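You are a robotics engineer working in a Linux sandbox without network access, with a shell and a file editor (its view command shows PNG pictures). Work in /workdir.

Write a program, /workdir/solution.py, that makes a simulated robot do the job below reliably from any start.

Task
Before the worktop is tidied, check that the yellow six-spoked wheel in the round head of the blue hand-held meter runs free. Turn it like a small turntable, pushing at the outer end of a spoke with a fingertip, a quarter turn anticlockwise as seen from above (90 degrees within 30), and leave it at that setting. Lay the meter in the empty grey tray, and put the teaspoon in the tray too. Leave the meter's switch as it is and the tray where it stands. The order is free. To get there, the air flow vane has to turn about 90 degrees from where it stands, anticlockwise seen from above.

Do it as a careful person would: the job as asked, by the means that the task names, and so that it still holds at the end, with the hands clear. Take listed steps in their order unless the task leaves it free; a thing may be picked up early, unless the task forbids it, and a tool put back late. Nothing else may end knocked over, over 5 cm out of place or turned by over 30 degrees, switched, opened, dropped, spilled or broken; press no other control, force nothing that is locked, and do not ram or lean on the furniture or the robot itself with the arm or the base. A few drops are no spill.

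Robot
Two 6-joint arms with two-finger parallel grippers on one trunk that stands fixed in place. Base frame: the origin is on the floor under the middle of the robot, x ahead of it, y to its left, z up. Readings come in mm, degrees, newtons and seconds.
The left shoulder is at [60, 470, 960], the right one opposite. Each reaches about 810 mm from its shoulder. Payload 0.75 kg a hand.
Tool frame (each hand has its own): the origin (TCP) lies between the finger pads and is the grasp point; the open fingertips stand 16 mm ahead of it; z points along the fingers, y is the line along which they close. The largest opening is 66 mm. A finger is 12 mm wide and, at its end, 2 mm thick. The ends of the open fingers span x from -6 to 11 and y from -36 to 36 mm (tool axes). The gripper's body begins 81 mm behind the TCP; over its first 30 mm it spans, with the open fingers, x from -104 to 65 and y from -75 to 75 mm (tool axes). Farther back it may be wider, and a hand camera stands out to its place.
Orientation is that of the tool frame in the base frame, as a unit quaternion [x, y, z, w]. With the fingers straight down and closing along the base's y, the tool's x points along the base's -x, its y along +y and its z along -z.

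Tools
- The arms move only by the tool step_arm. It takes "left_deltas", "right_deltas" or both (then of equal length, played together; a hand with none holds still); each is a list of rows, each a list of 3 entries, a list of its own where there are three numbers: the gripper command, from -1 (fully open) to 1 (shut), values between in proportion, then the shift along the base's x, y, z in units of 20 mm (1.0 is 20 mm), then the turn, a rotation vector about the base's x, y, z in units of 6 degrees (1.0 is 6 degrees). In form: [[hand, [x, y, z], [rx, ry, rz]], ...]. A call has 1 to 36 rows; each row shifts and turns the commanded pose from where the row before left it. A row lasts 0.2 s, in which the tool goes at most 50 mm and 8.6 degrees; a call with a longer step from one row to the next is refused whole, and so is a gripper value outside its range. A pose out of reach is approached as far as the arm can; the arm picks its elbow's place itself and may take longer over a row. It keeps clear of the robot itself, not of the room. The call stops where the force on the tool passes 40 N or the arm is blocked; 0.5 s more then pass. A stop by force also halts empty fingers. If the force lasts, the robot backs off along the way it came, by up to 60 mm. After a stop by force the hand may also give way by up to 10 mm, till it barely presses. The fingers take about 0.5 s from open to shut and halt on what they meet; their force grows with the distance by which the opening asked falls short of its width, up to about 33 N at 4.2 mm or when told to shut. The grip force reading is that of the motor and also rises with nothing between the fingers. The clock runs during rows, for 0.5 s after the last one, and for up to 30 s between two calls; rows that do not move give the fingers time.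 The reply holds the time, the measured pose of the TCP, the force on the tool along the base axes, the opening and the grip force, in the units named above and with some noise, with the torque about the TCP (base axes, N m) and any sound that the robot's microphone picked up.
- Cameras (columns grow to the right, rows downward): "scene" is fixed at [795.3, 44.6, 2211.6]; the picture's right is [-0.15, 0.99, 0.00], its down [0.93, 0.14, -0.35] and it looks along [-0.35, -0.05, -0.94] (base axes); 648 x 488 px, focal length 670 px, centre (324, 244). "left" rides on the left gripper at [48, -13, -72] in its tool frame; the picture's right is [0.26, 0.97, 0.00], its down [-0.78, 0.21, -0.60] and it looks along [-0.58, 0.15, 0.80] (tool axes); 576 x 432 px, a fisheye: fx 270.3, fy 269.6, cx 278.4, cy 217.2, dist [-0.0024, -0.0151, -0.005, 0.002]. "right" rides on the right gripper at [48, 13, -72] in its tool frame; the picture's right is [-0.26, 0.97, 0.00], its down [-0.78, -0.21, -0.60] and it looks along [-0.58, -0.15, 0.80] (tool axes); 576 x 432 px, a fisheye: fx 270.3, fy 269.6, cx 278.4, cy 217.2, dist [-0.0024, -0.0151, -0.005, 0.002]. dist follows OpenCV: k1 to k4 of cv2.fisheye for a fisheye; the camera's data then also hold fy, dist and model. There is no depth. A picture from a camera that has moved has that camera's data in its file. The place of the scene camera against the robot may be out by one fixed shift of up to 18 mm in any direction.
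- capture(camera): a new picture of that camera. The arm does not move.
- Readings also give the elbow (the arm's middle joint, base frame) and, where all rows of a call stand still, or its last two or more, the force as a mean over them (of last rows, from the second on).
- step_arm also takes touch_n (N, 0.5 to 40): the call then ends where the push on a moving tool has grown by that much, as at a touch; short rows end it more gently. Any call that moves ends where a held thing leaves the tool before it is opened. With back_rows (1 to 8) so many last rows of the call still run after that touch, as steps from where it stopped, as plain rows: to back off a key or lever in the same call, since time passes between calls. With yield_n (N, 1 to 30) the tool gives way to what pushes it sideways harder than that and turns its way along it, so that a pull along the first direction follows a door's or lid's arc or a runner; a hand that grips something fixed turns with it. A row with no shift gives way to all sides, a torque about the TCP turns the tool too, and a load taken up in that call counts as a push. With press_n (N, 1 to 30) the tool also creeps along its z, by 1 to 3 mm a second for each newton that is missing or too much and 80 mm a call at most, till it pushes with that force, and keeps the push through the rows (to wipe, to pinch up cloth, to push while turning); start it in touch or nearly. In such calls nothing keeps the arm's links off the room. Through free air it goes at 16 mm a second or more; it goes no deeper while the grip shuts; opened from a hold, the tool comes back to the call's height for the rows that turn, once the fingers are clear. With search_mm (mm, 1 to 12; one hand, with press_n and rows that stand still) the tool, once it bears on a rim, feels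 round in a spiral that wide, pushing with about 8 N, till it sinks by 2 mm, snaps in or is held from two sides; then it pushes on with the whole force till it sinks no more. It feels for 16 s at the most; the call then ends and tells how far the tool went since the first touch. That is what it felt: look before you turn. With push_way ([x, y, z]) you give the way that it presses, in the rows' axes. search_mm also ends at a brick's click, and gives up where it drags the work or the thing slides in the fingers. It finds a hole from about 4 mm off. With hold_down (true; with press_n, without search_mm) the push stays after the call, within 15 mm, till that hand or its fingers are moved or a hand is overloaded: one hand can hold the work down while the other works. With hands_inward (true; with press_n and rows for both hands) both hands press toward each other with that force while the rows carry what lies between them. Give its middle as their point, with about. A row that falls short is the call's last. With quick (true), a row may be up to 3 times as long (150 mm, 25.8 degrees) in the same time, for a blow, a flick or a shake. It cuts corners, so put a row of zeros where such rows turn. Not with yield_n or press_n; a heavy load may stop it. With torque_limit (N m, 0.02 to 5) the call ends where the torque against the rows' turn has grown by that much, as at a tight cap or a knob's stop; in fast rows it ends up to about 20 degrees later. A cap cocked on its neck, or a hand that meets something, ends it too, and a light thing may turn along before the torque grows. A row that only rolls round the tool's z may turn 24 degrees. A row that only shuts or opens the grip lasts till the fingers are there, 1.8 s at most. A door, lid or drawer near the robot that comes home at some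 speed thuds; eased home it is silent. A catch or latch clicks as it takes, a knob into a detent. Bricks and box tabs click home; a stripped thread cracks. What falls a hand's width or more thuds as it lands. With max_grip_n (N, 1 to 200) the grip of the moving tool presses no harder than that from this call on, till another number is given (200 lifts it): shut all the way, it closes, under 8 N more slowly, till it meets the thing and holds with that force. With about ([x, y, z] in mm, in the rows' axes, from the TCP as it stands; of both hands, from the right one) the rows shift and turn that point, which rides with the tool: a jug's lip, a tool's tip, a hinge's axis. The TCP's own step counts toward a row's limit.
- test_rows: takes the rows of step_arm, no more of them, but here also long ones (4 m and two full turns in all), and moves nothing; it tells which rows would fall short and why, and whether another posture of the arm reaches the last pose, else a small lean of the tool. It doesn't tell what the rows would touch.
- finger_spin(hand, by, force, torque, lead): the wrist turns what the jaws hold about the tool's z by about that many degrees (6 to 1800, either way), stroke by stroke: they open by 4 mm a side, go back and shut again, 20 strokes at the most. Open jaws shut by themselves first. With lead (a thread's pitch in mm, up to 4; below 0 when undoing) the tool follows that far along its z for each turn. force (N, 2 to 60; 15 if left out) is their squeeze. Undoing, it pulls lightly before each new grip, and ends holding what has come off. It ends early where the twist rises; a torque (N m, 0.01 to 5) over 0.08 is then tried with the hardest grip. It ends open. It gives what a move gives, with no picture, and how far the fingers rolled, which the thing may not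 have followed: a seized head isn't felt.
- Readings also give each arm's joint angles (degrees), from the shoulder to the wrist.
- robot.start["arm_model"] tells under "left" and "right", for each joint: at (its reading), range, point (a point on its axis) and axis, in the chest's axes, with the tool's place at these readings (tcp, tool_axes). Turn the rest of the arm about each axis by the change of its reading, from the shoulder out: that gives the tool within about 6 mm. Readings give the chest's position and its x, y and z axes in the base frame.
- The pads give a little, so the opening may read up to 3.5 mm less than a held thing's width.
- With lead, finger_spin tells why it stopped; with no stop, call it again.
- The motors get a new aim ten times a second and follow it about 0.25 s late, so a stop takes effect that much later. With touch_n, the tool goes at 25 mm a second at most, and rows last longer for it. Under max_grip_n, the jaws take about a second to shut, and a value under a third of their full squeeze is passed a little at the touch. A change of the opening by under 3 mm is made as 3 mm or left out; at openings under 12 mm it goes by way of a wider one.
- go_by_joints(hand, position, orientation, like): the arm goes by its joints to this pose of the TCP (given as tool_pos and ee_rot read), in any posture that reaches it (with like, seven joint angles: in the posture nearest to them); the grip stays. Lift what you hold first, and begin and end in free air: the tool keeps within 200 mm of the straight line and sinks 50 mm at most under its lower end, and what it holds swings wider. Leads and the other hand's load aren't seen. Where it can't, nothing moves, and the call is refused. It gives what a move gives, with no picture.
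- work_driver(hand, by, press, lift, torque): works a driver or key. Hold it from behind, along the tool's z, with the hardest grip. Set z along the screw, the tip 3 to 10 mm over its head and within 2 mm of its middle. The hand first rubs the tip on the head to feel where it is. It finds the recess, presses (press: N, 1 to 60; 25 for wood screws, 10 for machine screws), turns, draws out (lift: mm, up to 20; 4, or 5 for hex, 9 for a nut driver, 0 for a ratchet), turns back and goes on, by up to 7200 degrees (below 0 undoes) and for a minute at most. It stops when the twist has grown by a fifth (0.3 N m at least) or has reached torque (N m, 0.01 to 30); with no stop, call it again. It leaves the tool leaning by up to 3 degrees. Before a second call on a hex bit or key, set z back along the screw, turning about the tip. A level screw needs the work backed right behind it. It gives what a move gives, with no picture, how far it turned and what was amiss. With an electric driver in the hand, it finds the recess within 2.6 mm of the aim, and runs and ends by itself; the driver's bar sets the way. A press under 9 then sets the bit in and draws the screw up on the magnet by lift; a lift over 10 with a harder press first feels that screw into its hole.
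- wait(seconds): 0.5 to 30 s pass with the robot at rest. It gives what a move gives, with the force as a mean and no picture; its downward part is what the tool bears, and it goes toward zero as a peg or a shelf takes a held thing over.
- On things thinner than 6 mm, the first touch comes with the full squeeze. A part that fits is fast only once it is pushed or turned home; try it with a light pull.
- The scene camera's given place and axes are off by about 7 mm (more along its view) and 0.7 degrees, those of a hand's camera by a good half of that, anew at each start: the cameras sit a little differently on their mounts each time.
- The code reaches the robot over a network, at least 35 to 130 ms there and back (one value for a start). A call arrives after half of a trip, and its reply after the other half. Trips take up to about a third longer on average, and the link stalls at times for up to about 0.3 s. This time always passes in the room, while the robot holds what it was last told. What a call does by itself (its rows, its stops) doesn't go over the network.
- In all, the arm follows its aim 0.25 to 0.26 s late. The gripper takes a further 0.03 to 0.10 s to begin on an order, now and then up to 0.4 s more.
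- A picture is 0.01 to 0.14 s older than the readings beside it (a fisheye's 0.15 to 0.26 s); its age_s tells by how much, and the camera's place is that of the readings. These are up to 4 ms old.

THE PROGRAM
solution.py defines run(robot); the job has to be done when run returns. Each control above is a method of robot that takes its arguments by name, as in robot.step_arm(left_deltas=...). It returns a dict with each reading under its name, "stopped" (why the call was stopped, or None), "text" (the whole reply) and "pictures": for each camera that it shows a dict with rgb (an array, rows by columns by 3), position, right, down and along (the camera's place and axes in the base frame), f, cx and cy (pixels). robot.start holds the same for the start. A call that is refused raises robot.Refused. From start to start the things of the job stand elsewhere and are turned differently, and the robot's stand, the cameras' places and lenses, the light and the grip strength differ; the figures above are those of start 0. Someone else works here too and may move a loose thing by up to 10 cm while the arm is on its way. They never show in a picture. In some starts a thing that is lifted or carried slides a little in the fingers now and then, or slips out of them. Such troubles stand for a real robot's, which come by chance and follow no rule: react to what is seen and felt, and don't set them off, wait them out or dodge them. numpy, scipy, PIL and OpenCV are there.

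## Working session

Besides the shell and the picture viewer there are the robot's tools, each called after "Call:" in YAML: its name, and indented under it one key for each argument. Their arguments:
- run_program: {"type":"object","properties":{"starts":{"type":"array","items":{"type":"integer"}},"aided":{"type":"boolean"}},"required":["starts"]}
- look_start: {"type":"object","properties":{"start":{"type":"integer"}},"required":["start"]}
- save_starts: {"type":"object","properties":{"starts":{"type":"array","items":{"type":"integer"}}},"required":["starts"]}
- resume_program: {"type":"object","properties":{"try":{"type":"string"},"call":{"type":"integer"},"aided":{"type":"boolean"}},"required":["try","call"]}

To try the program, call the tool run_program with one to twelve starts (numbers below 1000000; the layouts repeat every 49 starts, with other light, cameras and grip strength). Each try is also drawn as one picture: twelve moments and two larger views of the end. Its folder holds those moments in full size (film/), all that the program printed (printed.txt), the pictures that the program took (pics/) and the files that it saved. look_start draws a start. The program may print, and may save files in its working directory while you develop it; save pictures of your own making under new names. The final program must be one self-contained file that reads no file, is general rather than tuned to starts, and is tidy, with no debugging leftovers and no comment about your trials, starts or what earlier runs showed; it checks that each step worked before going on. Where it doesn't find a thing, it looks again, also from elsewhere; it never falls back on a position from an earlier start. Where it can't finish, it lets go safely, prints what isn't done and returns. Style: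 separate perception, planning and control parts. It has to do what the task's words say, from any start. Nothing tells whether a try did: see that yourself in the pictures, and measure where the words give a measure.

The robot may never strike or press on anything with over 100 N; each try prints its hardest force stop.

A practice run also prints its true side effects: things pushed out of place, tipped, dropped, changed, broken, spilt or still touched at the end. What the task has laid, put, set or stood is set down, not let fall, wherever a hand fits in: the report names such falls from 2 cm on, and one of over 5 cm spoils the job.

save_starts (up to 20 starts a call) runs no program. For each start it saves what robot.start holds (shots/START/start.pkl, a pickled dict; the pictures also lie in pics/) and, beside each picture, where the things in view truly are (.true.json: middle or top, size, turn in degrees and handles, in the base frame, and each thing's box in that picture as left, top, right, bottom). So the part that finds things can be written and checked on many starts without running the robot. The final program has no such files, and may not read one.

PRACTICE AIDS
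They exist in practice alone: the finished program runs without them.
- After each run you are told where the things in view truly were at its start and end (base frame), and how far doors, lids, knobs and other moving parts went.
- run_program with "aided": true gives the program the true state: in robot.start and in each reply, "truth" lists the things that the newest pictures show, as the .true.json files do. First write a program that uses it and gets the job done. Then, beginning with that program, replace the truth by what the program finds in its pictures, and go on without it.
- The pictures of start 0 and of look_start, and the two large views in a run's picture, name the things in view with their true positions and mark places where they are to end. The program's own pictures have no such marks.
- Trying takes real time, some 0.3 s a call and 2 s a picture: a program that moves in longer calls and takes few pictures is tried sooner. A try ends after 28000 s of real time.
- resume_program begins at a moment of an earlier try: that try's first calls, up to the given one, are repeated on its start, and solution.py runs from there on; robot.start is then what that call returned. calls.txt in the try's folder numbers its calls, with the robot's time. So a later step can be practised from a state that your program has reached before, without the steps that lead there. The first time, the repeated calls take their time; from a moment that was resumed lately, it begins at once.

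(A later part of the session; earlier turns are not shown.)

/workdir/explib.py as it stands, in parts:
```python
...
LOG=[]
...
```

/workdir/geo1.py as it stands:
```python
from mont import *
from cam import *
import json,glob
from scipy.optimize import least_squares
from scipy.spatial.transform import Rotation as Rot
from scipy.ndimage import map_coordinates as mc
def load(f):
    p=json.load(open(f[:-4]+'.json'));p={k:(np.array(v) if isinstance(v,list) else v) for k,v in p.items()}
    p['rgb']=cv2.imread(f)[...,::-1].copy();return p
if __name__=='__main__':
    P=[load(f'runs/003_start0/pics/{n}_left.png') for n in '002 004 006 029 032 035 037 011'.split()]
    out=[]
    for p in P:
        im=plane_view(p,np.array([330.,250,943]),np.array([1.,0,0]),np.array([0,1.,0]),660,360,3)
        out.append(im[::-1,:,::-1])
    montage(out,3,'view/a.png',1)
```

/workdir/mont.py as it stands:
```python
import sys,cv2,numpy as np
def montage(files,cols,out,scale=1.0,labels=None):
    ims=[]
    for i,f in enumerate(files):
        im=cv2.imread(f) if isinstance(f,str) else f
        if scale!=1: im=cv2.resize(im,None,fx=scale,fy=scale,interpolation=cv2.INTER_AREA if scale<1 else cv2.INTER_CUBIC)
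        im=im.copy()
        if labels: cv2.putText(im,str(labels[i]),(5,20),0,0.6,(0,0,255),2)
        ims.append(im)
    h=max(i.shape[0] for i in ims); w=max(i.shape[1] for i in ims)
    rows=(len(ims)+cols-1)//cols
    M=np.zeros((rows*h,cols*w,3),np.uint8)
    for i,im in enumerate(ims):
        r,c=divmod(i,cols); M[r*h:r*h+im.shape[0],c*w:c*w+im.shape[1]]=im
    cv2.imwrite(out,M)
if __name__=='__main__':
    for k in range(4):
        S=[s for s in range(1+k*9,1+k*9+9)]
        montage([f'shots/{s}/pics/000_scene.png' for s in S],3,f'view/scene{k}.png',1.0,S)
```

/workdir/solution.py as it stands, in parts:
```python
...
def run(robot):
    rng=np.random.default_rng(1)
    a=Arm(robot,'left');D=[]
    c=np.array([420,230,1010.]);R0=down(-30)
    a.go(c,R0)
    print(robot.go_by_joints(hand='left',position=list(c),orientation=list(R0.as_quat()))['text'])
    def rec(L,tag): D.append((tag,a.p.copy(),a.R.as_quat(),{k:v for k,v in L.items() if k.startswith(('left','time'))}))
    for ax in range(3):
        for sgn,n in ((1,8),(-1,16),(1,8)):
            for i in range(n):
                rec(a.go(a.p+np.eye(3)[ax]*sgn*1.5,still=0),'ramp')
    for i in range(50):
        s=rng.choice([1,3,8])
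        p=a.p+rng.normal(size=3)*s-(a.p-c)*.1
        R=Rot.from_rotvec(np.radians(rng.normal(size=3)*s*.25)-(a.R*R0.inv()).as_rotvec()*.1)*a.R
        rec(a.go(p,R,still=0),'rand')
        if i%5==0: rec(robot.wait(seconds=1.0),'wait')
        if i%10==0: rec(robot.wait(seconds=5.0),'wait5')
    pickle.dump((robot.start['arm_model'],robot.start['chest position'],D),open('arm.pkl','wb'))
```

View /workdir/view/a.png

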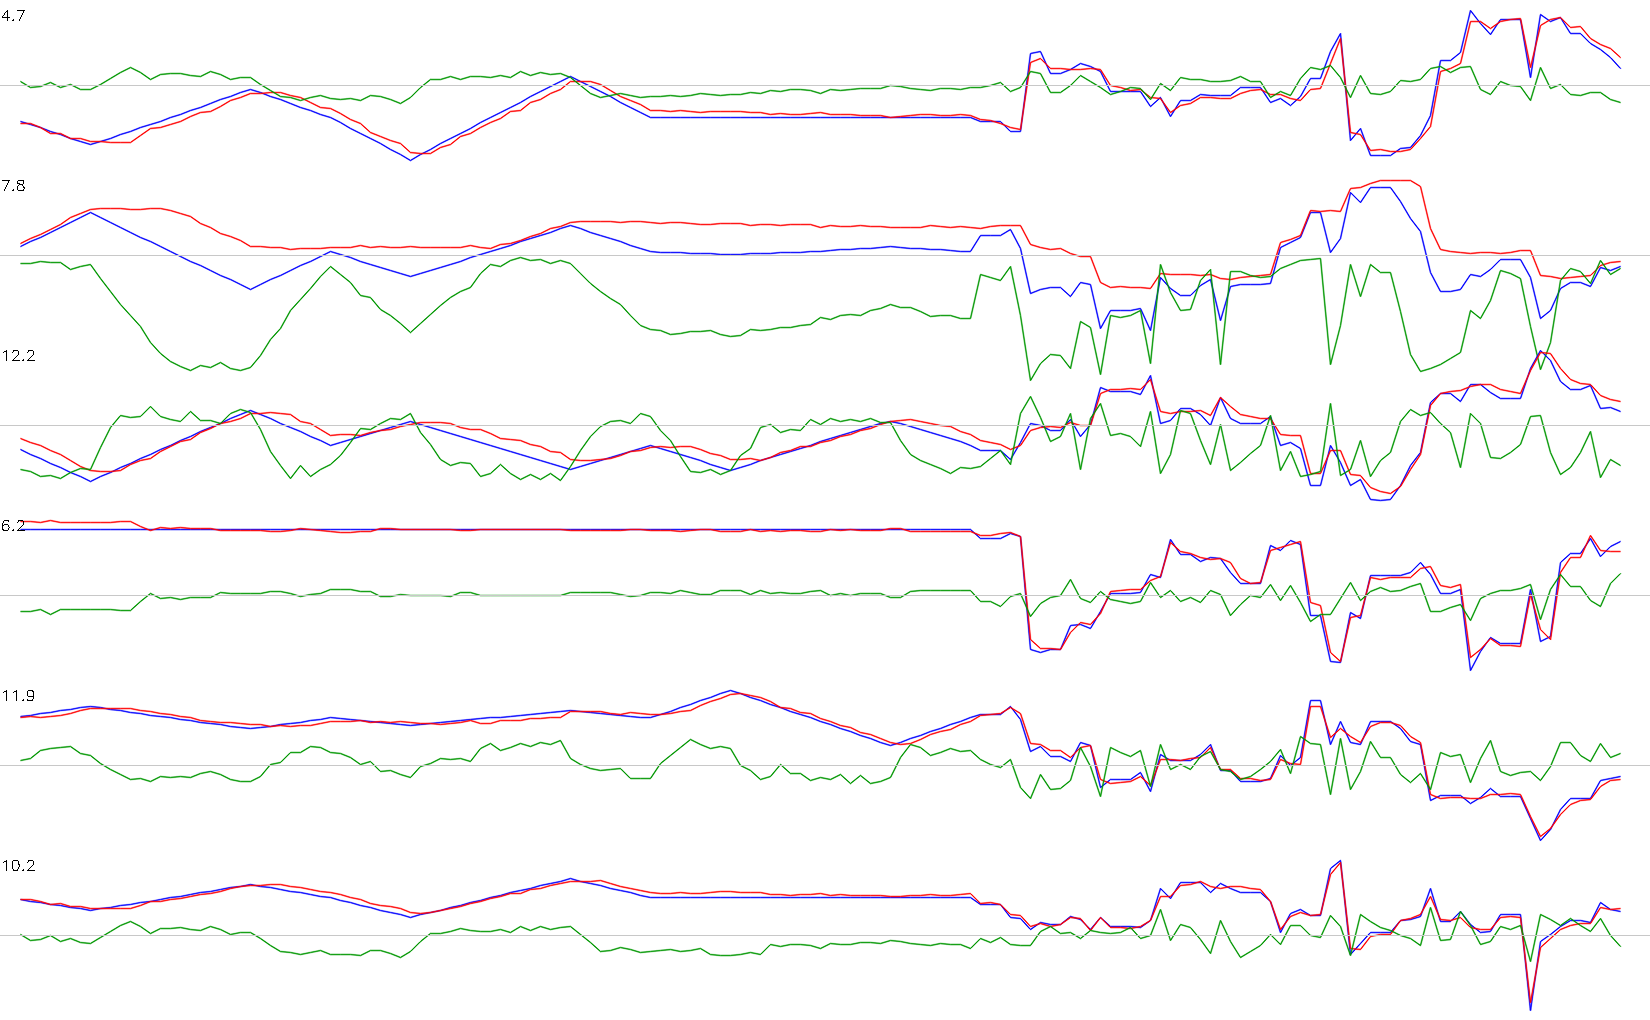

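```bash
cd /workdir; cat > src/a_head.py <<'E'
"""Turn the air flow meter's wheel a quarter turn, then lay the meter and the teaspoon in the tray.

Lengths are in mm and angles in degrees. A pose is a 4 x 4 matrix. The frame of a thing has its
origin under the thing's middle on the surface it lies on, x along its length and z up.
"""
import itertools

import cv2
import numpy as np
from scipy.ndimage import map_coordinates
from scipy.spatial.transform import Rotation

# ======================================================================================
# Shapes and sizes
# ======================================================================================

WORKTOP_Z = 915.0

# Meter: x points to the round head.
METER_HALF = np.array([89.0, 28.0])
BODY_X, BODY_HALF_WIDTH, BODY_TOP = (-89.0, 33.0), 26.0, 28.0
DISPLAY_X, DISPLAY_HALF_WIDTH = (-13.6, 12.6), 21.5
SWITCH_X, SWITCH_HALF_WIDTH, SWITCH_TOP = (-72.0, -46.0), 9.0, 52.0
HUB = np.array([61.0, 0.0, 10.6])
RING_INNER, RING_OUTER, RING_TOP = 23.7, 27.8, 19.6
SPOKE_LENGTH, SPOKE_HALF_WIDTH, SPOKE_PITCH = 20.1, 3.65, 60.0

TRAY_HALF, TRAY_WALL, TRAY_TOP, TRAY_FLOOR = np.array([110.0, 80.0]), 5.0, 40.0, 3.0

# Hand, in the tool frame. A finger is a wedge that ends in a thin edge along x.
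FULL_OPENING = 66.0
TIP_Z, TIP_X, TIP_INSET = 16.0, (-0.7, 8.7), 0.6
CAMERA_MOUNT = {
    "left": ([48.2, -12.9, -71.6], [0.256, 0.9667, 0.0], [-0.577, 0.153, 0.8023]),
    "right": ([48.3, 12.9, -71.8], [-0.256, 0.9667, 0.0], [-0.577, -0.153, 0.8023]),
}


class Trouble(Exception):
    """A step did not work."""


# ======================================================================================
# Geometry
# ======================================================================================

def pose(position=(0, 0, 0), rotation=None):
    result = np.eye(4)
    result[:3, 3] = position
    if rotation is not None:
        result[:3, :3] = rotation
    return result


def turn(vector):
    """Rotation matrix of a rotation vector."""
    return Rotation.from_rotvec(np.radians(vector)).as_matrix()


def turn_between(start, end):
    """Rotation vector that takes one pose's axes to another's."""
    return np.degrees(Rotation.from_matrix(end[:3, :3] @ start[:3, :3].T).as_rotvec())


def flat_pose(x, y, yaw, z=WORKTOP_Z):
    return pose([x, y, z], turn([0, 0, yaw]))


def yaw_of(frame):
    return np.degrees(np.arctan2(frame[1, 0], frame[0, 0]))


def apply(frame, points):
    return np.asarray(points, float) @ frame[:3, :3].T + frame[:3, 3]


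def inverse(frame):
    return pose(-frame[:3, :3].T @ frame[:3, 3], frame[:3, :3].T)


def raised(frame, height):
    return pose([0, 0, height]) @ frame


def nudged(frame, change, about=(0, 0, 0)):
    """The pose shifted by change[:3] and turned by change[3:6] about a point, all in its own axes."""
    rotation = turn(change[3:6])
    return frame @ pose(change[:3] + np.asarray(about) - rotation @ about, rotation)


def heading(angle):
    angle = np.radians(angle)
    return np.stack([np.cos(angle), np.sin(angle), np.zeros_like(angle)], -1)


def wrap(angle, period=360.0):
    return (angle + period / 2) % period - period / 2


def unit(vectors):
    return vectors / np.maximum(np.linalg.norm(vectors, axis=-1, keepdims=True), 1e-9)


def grid(*axes):
    return np.array(list(itertools.product(*axes)), float)


def finger_section(height, opening):
    """Extent (x from, x to, |y| from, |y| to) of a finger at a height above its tip."""
    pad = opening / 2 - TIP_INSET
    return (TIP_X[0] - 0.36 * height, TIP_X[1] + 0.22 * height + 0.5 * np.maximum(height - 45, 0),
            pad + 0.05 * height, pad + 1.5 + 0.35 * np.minimum(height, 50))

E
cat > src/b_view.py <<'E'

# ======================================================================================
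# Perception
# ======================================================================================

class View:
    """A picture with its camera's pose; a hand's picture also knows where the fingers are."""

    def __init__(self, picture, camera=None, tool=None, opening=FULL_OPENING):
        self.picture, self.tool, self.opening = picture, tool, opening
        if camera is None:
            axes = np.array([picture["right"], picture["down"], picture["along"]]).T
            camera = pose(picture["position"], Rotation.from_matrix(axes).as_matrix())
        self.camera = camera
        self.fisheye = picture.get("model") == "fisheye"
        self.focal = np.array([picture["f"], picture.get("fy", picture["f"])])
        self.centre = np.array([picture["cx"], picture["cy"]])
        self.rgb = cv2.GaussianBlur(np.asarray(picture["rgb"], np.float32), (0, 0), 0.7)

    def project(self, points):
        local = apply(inverse(self.camera), points)
        if not self.fisheye:
            return self.centre + self.focal * local[..., :2] / local[..., 2:]
        radius = np.maximum(np.hypot(local[..., 0], local[..., 1]), 1e-9)
        angle = np.arctan2(radius, local[..., 2])
        bent = angle * np.polyval([*self.picture["dist"][::-1], 1.0], angle ** 2)
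        return self.centre + self.focal * local[..., :2] * (bent / radius)[..., None]

    def in_picture(self, pixels, border=4):
        rows, columns = self.rgb.shape[:2]
        inside = np.all((pixels > border) & (pixels < [columns - border, rows - border]), -1)
        if self.fisheye:
            inside &= np.linalg.norm(pixels - [columns / 2, rows / 2], axis=-1) < 0.485 * columns - border
        return inside

    def behind_fingers(self, points, margin=1.0):
        hidden = np.zeros(points.shape[:-1], bool)
        if self.tool is None:
            return hidden
        eye = apply(inverse(self.tool), self.camera[:3, 3])
        rays = apply(inverse(self.tool), points) - eye
        for height in np.arange(0, 76, 3.0):
            share = (TIP_Z - height - eye[2]) / np.maximum(rays[..., 2], 1e-6)
            x, y = eye[0] + share * rays[..., 0], np.abs(eye[1] + share * rays[..., 1])
            x0, x1, y0, y1 = finger_section(height, self.opening)
            hidden |= (share < 1.05) & (x > x0 - margin) & (x < x1 + margin) & (y > y0 - margin) & (y < y1 + margin)
        return hidden

    def sees(self, points):
        return self.in_picture(self.project(points)) & ~self.behind_fingers(points)

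    def sample(self, image, pixels):
        return map_coordinates(image, [pixels[..., 1], pixels[..., 0]], order=1, mode="nearest")


class Outline:
    """Points on a thing's edges, each with the edge's direction, its outward side and the
    index of the picture channel that drops across it."""

    def __init__(self):
        self.points, self.tangents, self.outward = np.empty((3, 0, 3))
        self.channel = np.empty(0, int)

    def add(self, points, tangents, outward, channel):
        self.points = np.r_[self.points, points]
        self.tangents = np.r_[self.tangents, np.broadcast_to(tangents, points.shape)]
        self.outward = np.r_[self.outward, np.broadcast_to(outward, points.shape)]
        self.channel = np.r_[self.channel, np.full(len(points), channel)]

    def add_line(self, start, end, outward, channel, count):
        start, end = np.asarray(start, float), np.asarray(end, float)
        shares = np.linspace(0.12, 0.88, count)[:, None]
        self.add(start + shares * (end - start), unit(end - start), outward, channel)

    def in_picture(self, view, frame):
        """Pixels of the points, and the outward normals of the edges there."""
        pixels = view.project(apply(frame, self.points))
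        along = view.project(apply(frame, self.points + 0.1 * self.tangents)) - pixels
        normals = unit(along[:, ::-1] * [1, -1])
        outward = view.project(apply(frame, self.points + 0.1 * self.outward)) - pixels
        return pixels, normals * np.where((normals * outward).sum(1) < 0, -1, 1)[:, None]

    def profiles(self, view, channels, pixels):
        """Channel values at pixels, which are indexed by the outline's points first."""
        values = np.zeros(pixels.shape[:-1])
        for index in np.unique(self.channel):
            chosen = self.channel == index
            values[chosen] = view.sample(channels[index], pixels[chosen])
        return values


def fit_outline(view, channels, model, spread, reaches, contrast):
    """Fit a model to the picture's edges.

    model(change) gives (outline, pose, which points show); spread is the change to be expected in
    each parameter, reaches the search distances in pixels, round by round.
    Returns the change and which points lie on an edge.
    """
    spread = np.asarray(spread, float)
    change = np.zeros(len(spread))

    def pixels_at(values):
        outline, frame, _ = model(values)
        return view.project(apply(frame, outline.points))

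    for reach in reaches:
        outline, frame, showing = model(change)
        pixels, normals = outline.in_picture(view, frame)
        offsets = np.arange(-reach - 0.75, reach + 0.76, 0.25)
        values = outline.profiles(view, channels, pixels[:, None] + offsets[:, None] * normals[:, None])
        drops, offsets = values[:, :-6] - values[:, 6:], offsets[3:-3]
        best = (drops * (1 - 0.4 * (offsets / reach) ** 2)).argmax(1)
        near = np.abs(offsets - offsets[best, None]) <= 1.5
        peak = np.where(near, drops, 0).max(1)
        weights = np.where(near, np.maximum(drops - 0.7 * peak[:, None], 0), 0)
        misses = (weights * offsets).sum(1) / np.maximum(weights.sum(1), 1e-9)
        found = showing() & (peak > contrast) & (np.abs(misses) < reach - 0.25)
        slopes = np.stack([((pixels_at(change + 0.01 * step) - pixels) * normals).sum(1) / 0.01
                           for step in np.eye(len(spread))], 1)
        step, noise = np.zeros(len(spread)), max(0.5, reach / 4)
        for _ in range(6):
            trust = found / (noise ** 2 + (misses - slopes @ step) ** 2)
            step = np.linalg.solve(slopes.T @ (slopes * trust[:, None]) + np.diag(spread ** -2),
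                                   slopes.T @ (trust * misses) - change / spread ** 2)
        change = change + step
    return change, found & (np.abs(misses - slopes @ step) < 1.0)


def edge_scores(view, channels, outline, frames, showing, limit):
    """How well the outline lies on edges at each of several nearby poses."""
    _, normals = outline.in_picture(view, frames[len(frames) // 2])
    pixels = view.project(np.einsum("fij,pj->pfi", frames[:, :3, :3], outline.points) + frames[:, :3, 3])
    drops = (outline.profiles(view, channels, pixels - 2 * normals[:, None])
             - outline.profiles(view, channels, pixels + 2 * normals[:, None]))
    return np.clip(drops[showing], -limit, limit).mean(0) / limit


def nominal_mount(side):
    position, right, along = (np.array(vector) for vector in CAMERA_MOUNT[side])
    return pose(position, Rotation.from_matrix(np.c_[right, np.cross(along, right), along]).as_matrix())


def measure_mount(picture, side):
    """The hand camera's pose in the tool frame, from the outline of the open fingers.
    Also returns the share of that outline that was found."""
    outline = Outline()
    heights = np.linspace(1.5, 24, 14)[:, None]
    for sign in (1, -1):
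        pad = sign * (FULL_OPENING / 2 - TIP_INSET)
        for corner, slope, outward in (([TIP_X[1], sign * 35.3, TIP_Z], [0.21, sign * 0.42, -1], [1, 0, 0]),
                                       ([TIP_X[0], pad, TIP_Z], [-0.35, sign * 0.1, -1], [-1, -sign, 0])):
            outline.add(corner + heights * slope, slope, outward, 0)
        outline.add_line([TIP_X[0] + 1, pad, TIP_Z], [TIP_X[1] - 1, pad, TIP_Z], [0, -sign, 1], 0, 7)
    view = View(picture, nominal_mount(side))
    darkness = -view.rgb.max(2)
    everywhere = np.ones(len(outline.points), bool)
    shifts = grid(np.arange(-9, 9.1, 0.75), np.arange(-7.5, 7.6, 0.75), np.arange(-10, 10.1, 2))
    frames = np.tile(np.eye(4), (len(shifts), 1, 1))
    frames[:, :3, 3] = shifts
    start = frames[edge_scores(view, [-np.log(25 - darkness)], outline, frames, everywhere, 0.6).argmax()]
    eye = view.camera[:3, 3]
    change, found = fit_outline(view, [darkness], lambda c: (outline, nudged(start, c, eye), lambda: everywhere),
                                [3, 3, 3, 0.15, 0.15, 0.15], (5, 3, 2, 2), 12)
    return inverse(nudged(start, change, eye)) @ view.camera, found.mean()

E
cat > src/c_meter.py <<'E'

DISPLAY, SPOKES, RING_INSIDE, RING_OUTSIDE = range(4)


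def meter_outline(wheel):
    outline = Outline()
    (x0, x1), half, z = DISPLAY_X, DISPLAY_HALF_WIDTH, BODY_TOP + 0.3
    for x, sign in ((x0, -1), (x1, 1)):
        outline.add_line([x, -half, z], [x, half, z], [sign, 0, 0], DISPLAY, 12)
        outline.add_line([x0, sign * half, z], [x1, sign * half, z], [0, sign, 0], DISPLAY, 8)
    for angle in wheel + np.arange(0, 360, SPOKE_PITCH):
        along, across = heading(angle), heading(angle + 90)
        end, half = HUB + SPOKE_LENGTH * along, SPOKE_HALF_WIDTH * across
        for sign in (1, -1):
            outline.add_line(HUB + 8.5 * along + sign * half, end + sign * half, sign * across, SPOKES, 5)
        outline.add_line(end - 0.8 * half, end + 0.8 * half, along, SPOKES, 3)
    angles = np.arange(0, 360, 7.5)
    middle = np.r_[HUB[:2], RING_TOP]
    outline.add(middle + RING_INNER * heading(angles), heading(angles + 90), -heading(angles), RING_INSIDE)
    outline.add(middle + RING_OUTER * heading(angles), heading(angles + 90), heading(angles), RING_OUTSIDE)
    return outline


def meter_points_showing(view, frame, outline):
    """Which outline points are hidden neither by the meter itself nor by the fingers."""
    points = outline.points
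    rays = apply(inverse(frame), view.camera[:3, 3]) - points

    def crossing(z):
        return points + rays * ((z - points[:, 2]) / rays[:, 2])[:, None]

    under_rim = np.linalg.norm(crossing(RING_TOP)[:, :2] - HUB[:2], axis=1) > RING_INNER - 0.8
    above = crossing(BODY_TOP)
    under_body = (above[:, 0] < BODY_X[1]) & (np.abs(above[:, 1]) < BODY_HALF_WIDTH)
    wall_shows = (rays * outline.outward).sum(1) > 0.05 * rays[:, 2]
    hidden = ((outline.channel == SPOKES) & under_rim) | ((outline.channel != DISPLAY) & under_body)
    hidden |= (outline.channel == RING_OUTSIDE) & (wall_shows | (points[:, 0] < HUB[0] - 15))
    return ~hidden & view.sees(apply(frame, points))


class MeterFit:
    """The meter's pose and its wheel's angle (known up to a spoke pitch), fitted near a guess."""

    def __init__(self, view, frame, wheel=None, shift=6.0, tilt=3.0, yaw=5.0):
        red, green, blue = view.rgb.transpose(2, 0, 1)
        channels = [red, (red + green) / 2 - 0.5 * blue, blue, blue - red]
        frame, wheel = self.search(view, channels, frame, wheel, shift)
        pixel = view.focal[0] / np.linalg.norm(apply(frame, HUB) - view.camera[:3, 3])

        def model(change):
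            outline, moved = meter_outline(wheel + change[6]), nudged(frame, change, HUB)
            return outline, moved, lambda: meter_points_showing(view, moved, outline)

        first = float(np.clip(3 * pixel, 3, 7))
        change, found = fit_outline(view, channels, model, [shift, shift, shift, tilt, tilt, yaw, 8],
                                    (first, first, 4, 3, 2, 2), 8)
        outline, self.pose, showing = model(change)
        self.wheel = wheel + change[6]
        showing = showing()
        self.found = np.bincount(outline.channel[found], minlength=4)
        self.share = found.sum() / max(showing.sum(), 1)
        self.wheel_seen = self.share > 0.55 and self.found[SPOKES] >= 14
        self.body_seen = self.share > 0.55 and self.found[DISPLAY] >= 14

    @staticmethod
    def search(view, channels, frame, wheel, shift):
        """Best shift of the guess, and best angle of the wheel if that is not known."""
        steps = np.linspace(-1.5 * shift, 1.5 * shift, 13)
        frames = np.array([frame @ pose(offset) for offset in grid(steps, steps, [-shift, 0, shift])])
        best = (-np.inf, frame, wheel or 0.0)
        for angle in np.arange(0, SPOKE_PITCH, 7.5) if wheel is None else [wheel]:
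            outline = meter_outline(angle)
            showing = meter_points_showing(view, frame, outline)
            if showing.any():
                scores = edge_scores(view, channels, outline, frames, showing, 40)
                if scores.max() > best[0]:
                    best = (scores.max(), frames[scores.argmax()], angle)
        return best[1:]

E
cat > src/e_kin.py <<'E'

# ======================================================================================
# Planning
# ======================================================================================

class Kinematics:
    """One arm's six moving joints, from the model that the robot gives."""

    def __init__(self, start, side):
        model = start["arm_model"][side]
        chest = pose(start["chest position"], np.array(start["chest axes"]).T)
        self.moving = [i for i, (low, high) in enumerate(model["range"]) if high > low]
        self.rest = np.array(model["at"])[self.moving]
        self.limits = np.array(model["range"])[self.moving]
        self.points = apply(chest, model["point"])[self.moving]
        self.axes = unit(np.array(model["axis"])[self.moving] @ chest[:3, :3].T)
        self.tool = chest @ pose(model["tcp"], Rotation.from_matrix(np.array(model["tool_axes"]).T).as_matrix())
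        self.shoulder, elbow, _, wrist = self.points[1:5]
        self.hand_length = np.linalg.norm(self.tool[:3, 3] - wrist)
        self.arm_length = np.linalg.norm(elbow - self.shoulder) + np.linalg.norm(wrist - elbow)

    def forward(self, joints):
        """The tool's pose, and how it shifts and turns for a degree of each joint."""
        chain, axes, points = np.eye(4), [], []
        for axis, point, angle in zip(self.axes, self.points, joints - self.rest):
            axes.append(chain[:3, :3] @ axis)
            points.append(apply(chain, point))
            rotation = turn(axis * angle)
            chain = chain @ pose(point - rotation @ point, rotation)
        tool = chain @ self.tool
        return tool, np.c_[np.radians(np.cross(axes, tool[:3, 3] - np.array(points))), axes].T

    def solve(self, target, joints):
        """Joint angles for a tool pose, near the given ones."""
        joints = np.array(joints, float)
        for _ in range(40):
            tool, slopes = self.forward(joints)
            error = np.r_[target[:3, 3] - tool[:3, 3], turn_between(tool, target)]
            step = np.linalg.solve(slopes.T @ slopes + 1e-4 * np.eye(6), slopes.T @ error)
            joints += step * min(1, 20 / max(np.abs(step).max(), 1e-9))
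            if np.abs(step).max() < 1e-3:
                break
        joints[5] = wrap(joints[5])
        return joints

    def slack(self, tools):
        """How far the arm is from being stretched straight at these tool poses."""
        wrists = tools[..., :3, 3] - self.hand_length * tools[..., :3, 2]
        return self.arm_length - np.linalg.norm(wrists - self.shoulder, axis=-1)

    def roll(self, tools):
        """Nearly the last joint's angle at these tool poses: 0 with the camera toward the shoulder."""
        wrists = tools[..., :3, 3] - self.hand_length * tools[..., :3, 2]
        back = (self.shoulder - wrists) * [1, 1, 0]
        return np.degrees(np.arctan2((back * tools[..., :3, 1]).sum(-1), (back * tools[..., :3, 0]).sum(-1)))


def hand_down(yaw, pitch=0.0, roll=0.0):
    """Tool axes with the fingers down and the camera on the side that yaw points to; pitch leans
    the hand toward that side, roll toward the left of it."""
    return turn([0, 0, yaw]) @ turn([-roll, 0, 0]) @ turn([0, pitch, 0]) @ np.diag([1.0, -1.0, -1.0])

E
cat > src/g_arm.py <<'E'

# ======================================================================================
# Control
# ======================================================================================

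class Arm:
    """One arm with its hand and camera.

    Friction lets each joint rest anywhere within a dead band round its command. The arm keeps
    track of where in that band each joint is, and commands each move with the band taken up.
    """

    DEAD_BAND = np.array([0.18, 0.95, 0.45, 0.16, 0.26, 0.16])
    ROW_SHIFT, ROW_TURN, MAX_ROWS = 20.0, 6.0, 36

    def __init__(self, robot, side):
        self.robot, self.side = robot, side
        self.kinematics = Kinematics(robot.start, side)
        self.mount, self.mount_share = nominal_mount(side), 0.0
        self.band, self.lag = self.DEAD_BAND.copy(), np.zeros(6)
        self.grip = -1.0
        self.read(robot.start)

    def read(self, reply):
        name = self.side + "_"
        self.tool = pose(reply[name + "tool_pos"], Rotation.from_quat(reply[name + "ee_rot"]).as_matrix())
        rough = np.array(reply[name + "joint angles"])[self.kinematics.moving]
        self.joints = self.kinematics.solve(self.tool, rough)
        self.opening = reply[name + "finger_gap"]
        self.force = np.array(reply[name + "contact_force"])
        self.stopped = reply["stopped"]

    def play(self, poses, rests=0, **options):
        """Send the steps between these commanded poses as rows."""
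        rows = [[self.grip, list((after[:3, 3] - before[:3, 3]) / self.ROW_SHIFT),
                 list(turn_between(before, after) / self.ROW_TURN)] for before, after in zip(poses, poses[1:])]
        rows += [[self.grip, [0, 0, 0], [0, 0, 0]]] * rests
        for first in range(0, len(rows), self.MAX_ROWS):
            self.read(self.robot.step_arm(**{self.side + "_deltas": rows[first:first + self.MAX_ROWS]}, **options))
            if self.stopped:
                break

    def step_joints(self, goal, speed, still=0.05, **options):
        """One move to these joint angles, with the TCP on a straight line."""
        before = self.joints
        travel = goal - before
        moves = np.abs(travel) > still
        start = before + self.lag
        end = np.where(moves, goal + np.sign(travel) * self.band, before + 0.6 * self.lag)
        first, last = self.kinematics.forward(start)[0], self.kinematics.forward(end)[0]
        count = int(np.ceil(max(np.linalg.norm(last[:3, 3] - first[:3, 3]) / (0.2 * speed),
                                np.linalg.norm((end - start)[[0, 3, 4, 5]]) / 8,
                                np.linalg.norm(turn_between(first, last)) / 8, 1)))
        while True:
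            poses = [pose(first[:3, 3] + share * (last[:3, 3] - first[:3, 3]),
                          self.kinematics.forward(start + share * (end - start))[0][:3, :3])
                     for share in np.linspace(0, 1, count + 1)]
            if max(np.linalg.norm(turn_between(a, b)) for a, b in zip(poses, poses[1:])) < 8.3:
                break
            count += 1
        self.play(poses, 1, **options)
        moved = self.joints - before
        self.lag = np.clip(end - self.joints, -self.band, self.band)
        self.lag = np.where(moves & (moved * np.sign(travel) > 0.2), np.sign(travel) * self.band, self.lag)
        if self.stopped:
            self.lag[:] = 0

    def move(self, target, speed=150.0, within=None, point=(0, 0, 0), tries=4, **options):
        """Move the tool to a pose; with `within`, correct till a point of the tool is that near."""
        if self.kinematics.slack(target) < 3:
            raise Trouble("a place is out of the %s arm's reach" % self.side)
        for _ in range(tries):
            self.step_joints(self.kinematics.solve(target, self.joints), speed, **options)
            miss = np.linalg.norm(apply(target, point) - apply(self.tool, point))
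            if self.stopped or within is None or miss < within:
                break
        return miss

    def set_opening(self, opening, rests=3, **options):
        self.grip = float(np.clip(1 - 2 * opening / FULL_OPENING, -1, 1))
        self.play([], rests, **options)

    def look(self):
        picture = self.robot.capture(camera=self.side)["pictures"][self.side]
        if self.opening > FULL_OPENING - 1 and self.mount_share < 0.97:
            mount, share = measure_mount(picture, self.side)
            if share > max(self.mount_share, 0.6):
                self.mount, self.mount_share = mount, share
        return View(picture, self.tool @ self.mount, self.tool, self.opening)

E
cat > build.py <<'E'
import sys,glob
parts=sorted(glob.glob('src/[a-y]_*.py'))
s=''.join(open(p).read() for p in parts).rstrip()+'\n'
open('core.py','w').write(s)
for extra in sys.argv[1:]: s+='\n\n'+open(extra).read()
open('solution.py','w').write(s)
E
python3 build.py; cat > t1.py <<'E'
from core import *
from geo1 import load
import time
np.set_printoptions(precision=2,suppress=True,linewidth=160)
for n in '002 004 006 029 032 035 037 009 011'.split():
    p=load(f'runs/003_start0/pics/{n}_left.png')
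    t=time.time()
    if n not in('009','011'): m,sh=measure_mount(p,'left')
    v0=View(p);tool=v0.camera@inverse(nominal_mount('left'))
    v=View(p,tool@m,tool,0 if n in('009','011') else 66)
    t1=time.time()
    f=MeterFit(v,flat_pose(437,310,179))
    print(n,m[:3,3],round(sh,2),'|',f.pose[:3,3],turn_between(flat_pose(0,0,179),f.pose),round(f.wheel,1),f.found,round(f.share,2),round(t1-t,2),round(time.time()-t1,2))
E
python3 t1.py
```

```text
002 [ 47.42 -15.14 -70.27] 1.0 | [436.26 307.95 914.43] [-1.43 -0.1   1.32] 30.0 [40 74 43 24] 0.95 0.16 0.28
004 [ 47.41 -15.15 -70.26] 1.0 | [436.52 309.02 914.44] [-1.22  0.15  1.49] 30.0 [40 76 39 21] 0.94 0.12 0.27
006 [ 47.43 -15.17 -70.27] 1.0 | [436.66 309.51 914.46] [-1.26  0.27  1.49] 30.1 [40 77 45 20] 0.98 0.12 0.28
029 [ 47.42 -15.15 -70.27] 1.0 | [436.9 307.7 914.6] [-1.4   0.19  1.44] 30.2 [40 68 30 18] 0.95 0.11 0.28
032 [ 47.31 -15.18 -70.43] 0.96 | [437.52 307.38 914.11] [-1.01 -0.25  1.66] 29.8 [40 73 43 23] 0.99 0.12 0.28
035 [ 47.3  -15.18 -70.55] 0.71 | [437.24 308.9  914.41] [-0.24  0.36  1.58] 30.1 [40 71 37 16] 1.0 0.12 0.27
037 [ 47.41 -15.13 -70.28] 1.0 | [437.96 308.32 914.5 ] [-0.28 -0.28  1.45] 30.2 [40 69 41  6] 0.85 0.11 0.28
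009 [ 47.41 -15.13 -70.28] 1.0 | [436.61 308.49 914.31] [-1.2   0.46  0.45] 31.2 [ 0 70 34 19] 0.99 0.0 0.28
011 [ 47.41 -15.13 -70.28] 1.0 | [436.7  308.58 913.89] [-1.33  0.63  0.45] 31.1 [ 0 59 29 16] 1.0 0.0 0.28
```

```bash
cd /workdir; cat > x1.py <<'E'
import pickle
np.set_printoptions(precision=1,suppress=True,linewidth=160)
def run(robot):
    T={t['name']:t for t in robot.start['truth'] if 'top' not in t}
    m=T['air flow meter'];M=flat_pose(m['centre'][0],m['centre'][1],m['yaw']+90);M0=M.copy()
    arm=Arm(robot,'left');LOG=[];S=[]
    cap=robot.capture;last={}
    def capture(camera):
        r=cap(camera=camera);last['t']={t['name']:t for t in r['truth'] if 'top' not in t};return r
    robot.capture=capture
    sj=arm.step_joints
    def step_joints(goal,speed,**k):
        b=arm.joints.copy();lag=arm.lag.copy();sj(goal,speed,**k);S.append((b,lag,goal,arm.joints.copy()))
    arm.step_joints=step_joints
    st={'M':M,'w':None}
    def look(tag,shift=3.,tilt=1.,yaw=1.,wheel=True):
        v=arm.look();f=MeterFit(v,st['M'],st['w'] if wheel else None,shift,tilt,yaw)
        if f.wheel_seen: st['M']=f.pose;st['w']=f.wheel
        tip=apply(inverse(f.pose)@arm.tool,TIP)-HUB
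        t=last['t'];tv=t.get('air flow vane',{});tm=t.get('air flow meter',{})
        print(tag,'fit',f.pose[:3,3],turn_between(M0,f.pose),'w %.1f'%f.wheel,f.found,'%.2f'%f.share,'tip r %.1f a %.1f z %.1f'%(np.hypot(*tip[:2]),np.degrees(np.arctan2(tip[1],tip[0])),tip[2]),'TRUE',tv.get('now'),tm.get('centre'),tm.get('yaw'),'F',arm.force)
        LOG.append((tag,v.picture,arm.tool,arm.mount,arm.opening,f.pose,t));pickle.dump((LOG,S),open('log.pkl','wb'))
    gap=18.;TIP=np.array([4,-(gap/2-TIP_INSET),TIP_Z])
    def at(phi,z,r=19.5):
        R=hand_down(phi+90);return st['M']@pose(HUB+r*heading(phi)+[0,0,z]-R@TIP,R)
    phi=min((0,-60),key=lambda p:max(abs(arm.kinematics.roll(at(p+d,0))) for d in range(0,100,10)))
    print('phi',phi,[arm.kinematics.roll(at(phi+d,0)).round() for d in (0,50,100)],arm.kinematics.slack(at(phi,60)))
    arm.move(st['M']@pose([40,0,100],hand_down(phi+90)));look('high',10,4,5)
    print(arm.mount_share,arm.mount[:3,3])
    arm.set_opening(gap);print(arm.opening)
    for z in (35,16,4,-2):
        print(arm.move(at(phi,z),speed=40,within=.8,point=TIP));look('z%d'%z)
    for d in range(15,100,15):
        st['w']+=0
        print(arm.move(at(phi+d,-2),speed=15,within=.8,point=TIP));look('d%d'%d,wheel=False)
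    for z in (4,20):
        print(arm.move(at(phi+d,z),speed=20));look('up',wheel=False)
    arm.move(at(phi+d,60));arm.set_opening(66)
    yaw=min((0,180),key=lambda y:abs(arm.kinematics.roll(st['M']@pose([-10,0,20],hand_down(y)))))
    G=lambda z:st['M']@pose([-12,0,z],hand_down(yaw))
    arm.move(G(100));look('g100',4,3,3,False)
    arm.move(G(60),within=1.5);look('g60')
    arm.move(G(23),within=1.5,speed=50);look('g23')
    arm.set_opening(0,5);print(arm.opening);look('shut')
    H=inverse(arm.tool)@st['M'];g=arm.tool.copy()
    arm.move(raised(g,70),speed=80);st['M']=arm.tool@H;look('lift');print((inverse(H)@inverse(arm.tool)@st['M'])[:3,3],turn_between(H,inverse(arm.tool)@st['M']))
    s=-1 if arm.joints[5]>0 else 1
    g2=g@pose((0,0,0),turn([0,0,80*s]))
    arm.move(raised(g2,70));st['M']=arm.tool@H;look('turned');print(arm.joints)
    arm.move(raised(g,70));st['M']=arm.tool@H;look('back')
    arm.move(raised(g,10),speed=60)
    arm.move(raised(g,-15),speed=25,touch_n=5);print('touch',arm.stopped,arm.tool[:3,3]-g[:3,3],arm.force)
    arm.set_opening(66);arm.move(raised(g,70));st['M']=g@H;look('end')
E
python3 build.py x1.py
```

```text
(no output)
```

Call:
run_program:
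  starts: [2]
  aided: true

```text
start 2: the program ran to its end; ended at 102 s after 76 calls; force stops 0; side effects: kit tray was pushed out of place; anemometer is still touched; anemometer vane is still touched; picture: runs/006_start2/film.png
truly, at the start (base frame, mm): air flow vane middle [351.0, 248.0, 925.0], turned to -0.0 degrees (shut 0.0, open 360.0); air flow meter middle [408.0, 270.0, 929.0], turned 110.0 degrees; door kit tray top [397.0, 4.0, 918.0], turned 81.0 degrees; teaspoon middle [346.0, -301.0, 922.0], turned 31.0 degrees; door kit tray middle [397.0, 4.0, 935.0], turned 81.0 degrees; air flow meter switch middle [464.0, 290.0, 956.0], turned to -0.0 degrees (shut 0.0, open 50.0); first wood screw middle [600.0, 210.0, 973.0], slid to -0.0 (shut 0.0, open 20.0); oak knob middle [555.0, 310.0, 929.0], turned -90.0 degrees; second wood screw middle [600.0, 110.0, 973.0], slid to -0.0 (shut 0.0, open 20.0); third wood screw middle [600.0, 10.0, 953.0], slid to 20.5 (shut 0.0, open 20.0); first panel cam middle [585.0, -220.0, 933.0], turned to 0.0 degrees (shut 0.0, open 180.0); fixing rail middle [600.0, 110.0, 938.0], turned -90.0 degrees; driver battery release key middle [611.0, 413.0, 951.0], turned to -0.0 degrees (shut 0.0, open 14.0); first standing dowel middle [660.0, -160.0, 946.0], slid to 0.0 (shut 0.0, open 11.0); drawer side panel middle [620.0, -280.0, 924.0], turned -90.0 degrees; second panel cam middle [585.0, -340.0, 933.0], turned to 0.0 degrees (shut 0.0, open 180.0)
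truly, at the end (base frame, mm): air flow vane middle [426.0, 239.0, 986.0], turned to 35.8 degrees (shut 0.0, open 360.0); air flow meter middle [413.0, 179.0, 983.0], turned -12.0 degrees; door kit tray top [361.0, -58.0, 918.0], turned 88.0 degrees; teaspoon middle [346.0, -301.0, 922.0], turned 31.0 degrees; oak knob middle [555.0, 310.0, 929.0], turned -90.0 degrees; air flow meter switch middle [401.0, 117.0, 1003.0], turned to -0.0 degrees (shut 0.0, open 50.0); door kit tray middle [361.0, -58.0, 935.0], turned 88.0 degrees; first wood screw middle [600.0, 210.0, 973.0], slid to -0.0 (shut 0.0, open 20.0); driver battery release key middle [611.0, 413.0, 951.0], turned to -0.0 degrees (shut 0.0, open 14.0); second wood screw middle [600.0, 110.0, 973.0], slid to -0.0 (shut 0.0, open 20.0); fixing rail middle [600.0, 110.0, 938.0], turned -90.0 degrees; battery pack middle [608.0, 471.0, 951.0], turned -85.0 degrees; cross screwdriver middle [700.0, 90.0, 929.0], turned -87.0 degrees; third wood screw middle [600.0, 10.0, 953.0], slid to 20.5 (shut 0.0, open 20.0); cordless driver trigger middle [724.0, 449.0, 951.0], slid to -0.0 (shut 0.0, open 7.0); cordless driver middle [717.0, 472.0, 951.0], turned -85.0 degrees
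truly, parts that move: air flow vane turns from 0 (shut) to 360 (open) degrees: -0 at the start, -3.5 to 38.8 on the way, 35.8 at the end; air flow meter switch turns from 0 (shut) to 50 (open) degrees: -0 at the start, -0 to -0 on the way, -0 at the end; first wood screw slides from 0 (shut) to 20 (open) mm: -0 at the start, -0 to -0 on the way, -0 at the end; second wood screw slides from 0 (shut) to 20 (open) mm: -0 at the start, -0 to -0 on the way, -0 at the end; third wood screw slides from 0 (shut) to 20 (open) mm: 20.5 at the start, 20.5 to 20.5 on the way, 20.5 at the end; first panel cam turns from 0 (shut) to 180 (open) degrees: 0 at the start, 0 to 0 on the way, 0 at the end; driver battery release key turns from 0 (shut) to 14 (open) degrees: -0 at the start, -0 to -0 on the way, -0 at the end; first standing dowel slides from 0 (shut) to 11 (open) mm: 0 at the start, 0 to 0 on the way, 0 at the end
93473796
d45 fit [400.9 283.4 910.1] [-1.4  3.1  2.8] w 21.6 [ 0 25 15  2] 0.58 tip r 21.2 a 54.4 z -2.6 TRUE 3.3 [373.0, 315.0, 929.0] 158.0 F [-7.2  3.4 -2.6]
0.6862340904469723
d60 fit [400.3 285.5 910.1] [-1.4  3.2  2.9] w 30.4 [ 0 27 16  3] 0.61 tip r 21.4 a 62.7 z -2.7 TRUE 7.8 [368.0, 318.0, 929.0] 162.0 F [ 12.1 -11.5   7.1]
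0.721564639418772
d75 fit [398.2 287.4 910.5] [-0.9  3.3  2.9] w 47.6 [ 0 30 20  3] 0.70 tip r 22.1 a 80.4 z -2.6 TRUE 25.8 [366.0, 321.0, 929.0] 162.0 F [-10.2   6.1   5.9]
0.6339365047129416
d90 fit [395.6 289.4 910.6] [-1.2  3.5  2.9] w 1.9 [ 0 32 20  4] 0.70 tip r 22.2 a 94.9 z -2.9 TRUE 37.7 [361.0, 324.0, 929.0] 164.0 F [11.5 -7.2  6.2]
4.228407153270918
up fit [393.  290.5 912.7] [-1.9  3.7  3. ] w 1.5 [ 0 35 19  3] 0.72 tip r 22.0 a 94.7 z -2.8 TRUE 37.7 [358.0, 325.0, 931.0] 164.0 F [ 0.2 -1.2 -9.9]
1.2621811169118344
up fit [390.4 291.8 928.9] [-4.3  4.1  2.7] w 2.6 [ 0 31 11  4] 0.53 tip r 22.0 a 97.7 z 0.8 TRUE 38.0 [356.0, 327.0, 944.0] 165.0 F [ -1.6   0.1 -10.9]
g100 fit [394.9 291.4 912.5] [-1.8  3.7  3. ] w 52.5 [0 0 1 0] 0.01 tip r 66.7 a 174.5 z 69.3 TRUE 38.1 [411.0, 190.0, 981.0] -14.0 F [-16.9   6.7  -9.2]
g60 fit [399.  288.3 915.4] [-1.9  3.7  3.2] w 1.5 [3 0 0 0] 0.02 tip r 64.1 a 175.9 z 31.6 TRUE 38.1 [410.0, 186.0, 950.0] -15.0 F [16.7 -7.9  1.2]
g23 fit [397.5 287.7 914.2] [-2.   3.8  2.6] w 1.5 [8 0 0 0] 0.08 tip r 66.7 a 175.6 z -1.5 TRUE 37.3 [409.0, 184.0, 929.0] -14.0 F [ 3.6  0.  28.1]
5.1
shut fit [395.7 290.7 914.9] [-1.9  3.7  3. ] w 1.5 [2 0 0 0] 0.02 tip r 67.1 a 168.8 z -3.1 TRUE 35.9 [401.0, 206.0, 929.0] -13.0 F [ 1.3 -3.5 22.7]
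lift fit [388.3 292.5 964.2] [-0.2  6.2  3.4] w 1.5 [4 0 0 0] 0.05 tip r 70.0 a 171.9 z 2.2 TRUE 35.7 [400.0, 212.0, 980.0] -11.0 F [ -0.9   1.3 -11.7]
[-0.  0.  0.] [ 0. -0. -0.]
turned fit [408.4 277.4 980.7] [ 1.5  4.7 83.6] w 1.5 [4 0 0 0] 0.05 tip r 68.8 a 171.8 z 2.2 TRUE 35.7 [492.0, 269.0, 999.0] 69.0 F [ -1.3   2.2 -10.8]
[ 26.1   8.4  89.1   2.5  84.6 129.4]
back fit [392.2 287.6 979.2] [-2.5  5.3  3.4] w 1.5 [3 0 0 0] 0.04 tip r 70.0 a 171.9 z 2.2 TRUE 35.7 [403.0, 208.0, 998.0] -11.0 F [15.6 -7.7  0.3]
touch stopped in row 5 (left hand): the force on the tool changed by as much as was asked; the commanded pose now lies on the row's line, as far along as the tool got [-1.8  0.1  0.5] [-2.5  0.  -3.3]
end fit [392.  293.3 915.7] [-1.9  3.7  3. ] w 1.5 [0 0 0 0] 0.00 tip r 66.4 a 164.9 z 60.4 TRUE 35.8 [413.0, 179.0, 983.0] -12.0 F [ -2.   -0.4 -11.6]
```

```bash
cd /workdir; cat $(ls -d runs/* | tail -1)/printed.txt | head -30
```

```text
phi 0 [np.float64(151.0), np.float64(-158.0), np.float64(-111.0)] 183.02495038222474
high fit [399.4 269.1 911.7] [-2.8  3.   2.7] w 30.2 [38 78 46 25] 0.98 tip r 30.8 a 171.2 z 71.0 TRUE -0.0 [408.0, 270.0, 929.0] 110.0 F [ 2.6 -3.1  8.1]
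0.8714285714285714 [ 47.8 -15.5 -70.2]
18.2
1.8389877668122168
z35 fit [400.1 273.2 909.1] [-1.9  3.4  3.1] w 29.9 [30 78 25  7] 0.95 tip r 21.7 a 4.6 z 35.6 TRUE -0.0 [408.0, 270.0, 929.0] 110.0 F [ 1.7 -0.2  5.9]
1.480336401874582
z16 fit [401.6 273.9 909.6] [-2.   3.1  3.3] w 30.0 [24 63 20  8] 0.91 tip r 20.0 a -3.2 z 15.9 TRUE -0.0 [408.0, 270.0, 929.0] 110.0 F [ 11.9 -10.6   1.2]
0.6482863738470573
z4 fit [401.4 274.8 909.5] [-2.   3.   3.2] w 26.6 [22 41 16  4] 0.85 tip r 20.2 a 2.9 z 4.5 TRUE -3.5 [407.0, 269.0, 929.0] 110.0 F [11.1 -6.6 -2.6]
1.2817276597422782
z-2 fit [401.8 275.8 909.6] [-2.1  2.7  2.9] w 29.6 [15 31 18  3] 0.80 tip r 21.3 a 1.8 z -2.4 TRUE -0.8 [407.0, 270.0, 929.0] 110.0 F [-3.9  3.9  4.4]
0.5840675090976081
d15 fit [402.4 277.4 909.7] [-1.5  3.   2.9] w 45.2 [ 3 33 19  3] 0.74 tip r 21.4 a 17.9 z -2.5 TRUE 6.6 [404.0, 280.0, 929.0] 118.0 F [-8.9  6.7  5.2]
1.8056310165455467
d30 fit [398.1 280.2 908.9] [-1.2  3.3  2.8] w 11.6 [ 0 26 13  2] 0.54 tip r 21.3 a 44.0 z -2.2 TRUE 1.9 [379.0, 306.0, 929.0] 149.0 F [ 7.7 -2.5  7.3]
3.5992623293473796
d45 fit [400.9 283.4 910.1] [-1.4  3.1  2.8] w 21.6 [ 0 25 15  2] 0.58 tip r 21.2 a 54.4 z -2.6 TRUE 3.3 [373.0, 315.0, 929.0] 158.0 F [-7.2  3.4 -2.6]
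0.6862340904469723
d60 fit [400.3 285.5 910.1] [-1.4  3.2  2.9] w 30.4 [ 0 27 16  3] 0.61 tip r 21.4 a 62.7 z -2.7 TRUE 7.8 [368.0, 318.0, 929.0] 162.0 F [ 12.1 -11.5   7.1]
0.721564639418772
d75 fit [398.2 287.4 910.5] [-0.9  3.3  2.9] w 47.6 [ 0 30 20  3] 0.70 tip r 22.1 a 80.4 z -2.6 TRUE 25.8 [366.0, 321.0, 929.0] 162.0 F [-10.2   6.1   5.9]
0.6339365047129416
d90 fit [395.6 289.4 910.6] [-1.2  3.5  2.9] w 1.9 [ 0 32 20  4] 0.70 tip r 22.2 a 94.9 z -2.9 TRUE 37.7 [361.0, 324.0, 929.0] 164.0 F [11.5 -7.2  6.2]
4.228407153270918
up fit [393.  290.5 912.7] [-1.9  3.7  3. ] w 1.5 [ 0 35 19  3] 0.72 tip r 22.0 a 94.7 z -2.8 TRUE 37.7 [358.0, 325.0, 931.0] 164.0 F [ 0.2 -1.2 -9.9]
1.2621811169118344
up fit [390.4 291.8 928.9] [-4.3  4.1  2.7] w 2.6 [ 0 31 11  4] 0.53 tip r 22.0 a 97.7 z 0.8 TRUE 38.0 [356.0, 327.0, 944.0] 165.0 F [ -1.6   0.1 -10.9]
g100 fit [394.9 291.4 912.5] [-1.8  3.7  3. ] w 52.5 [0 0 1 0] 0.01 tip r 66.7 a 174.5 z 69.3 TRUE 38.1 [411.0, 190.0, 981.0] -14.0 F [-16.9   6.7  -9.2]
g60 fit [399.  288.3 915.4] [-1.9  3.7  3.2] w 1.5 [3 0 0 0] 0.02 tip r 64.1 a 175.9 z 31.6 TRUE 38.1 [410.0, 186.0, 950.0] -15.0 F [16.7 -7.9  1.2]
```

```bash
cd /workdir; cat > showlog.py <<'E'
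import sys,pickle
from core import *
from mont import *
L,S=pickle.load(open(sys.argv[1]+'/log.pkl','rb'))
idx=[int(a) for a in sys.argv[2].split(',')]
out=[]
for i in idx:
    tag,p,tool,mount,op,M,t=L[i][:7]
    v=View(p,tool@mount,tool,op);c=v.project(apply(M,HUB)).astype(int);x0,y0=max(0,c[0]-110),max(0,c[1]-100)
    im=cv2.resize((255*(p['rgb'][y0:y0+200,x0:x0+220,::-1]/255.)**.6).astype(np.uint8),None,fx=2.7,fy=2.7,interpolation=cv2.INTER_CUBIC)
    out.append(im)
montage(out,3,'view/a.png',1,[L[i][0] for i in idx])
E
python3 showlog.py runs/006_start2 2,3,4,5,6,10
```

```text
(no output)
```

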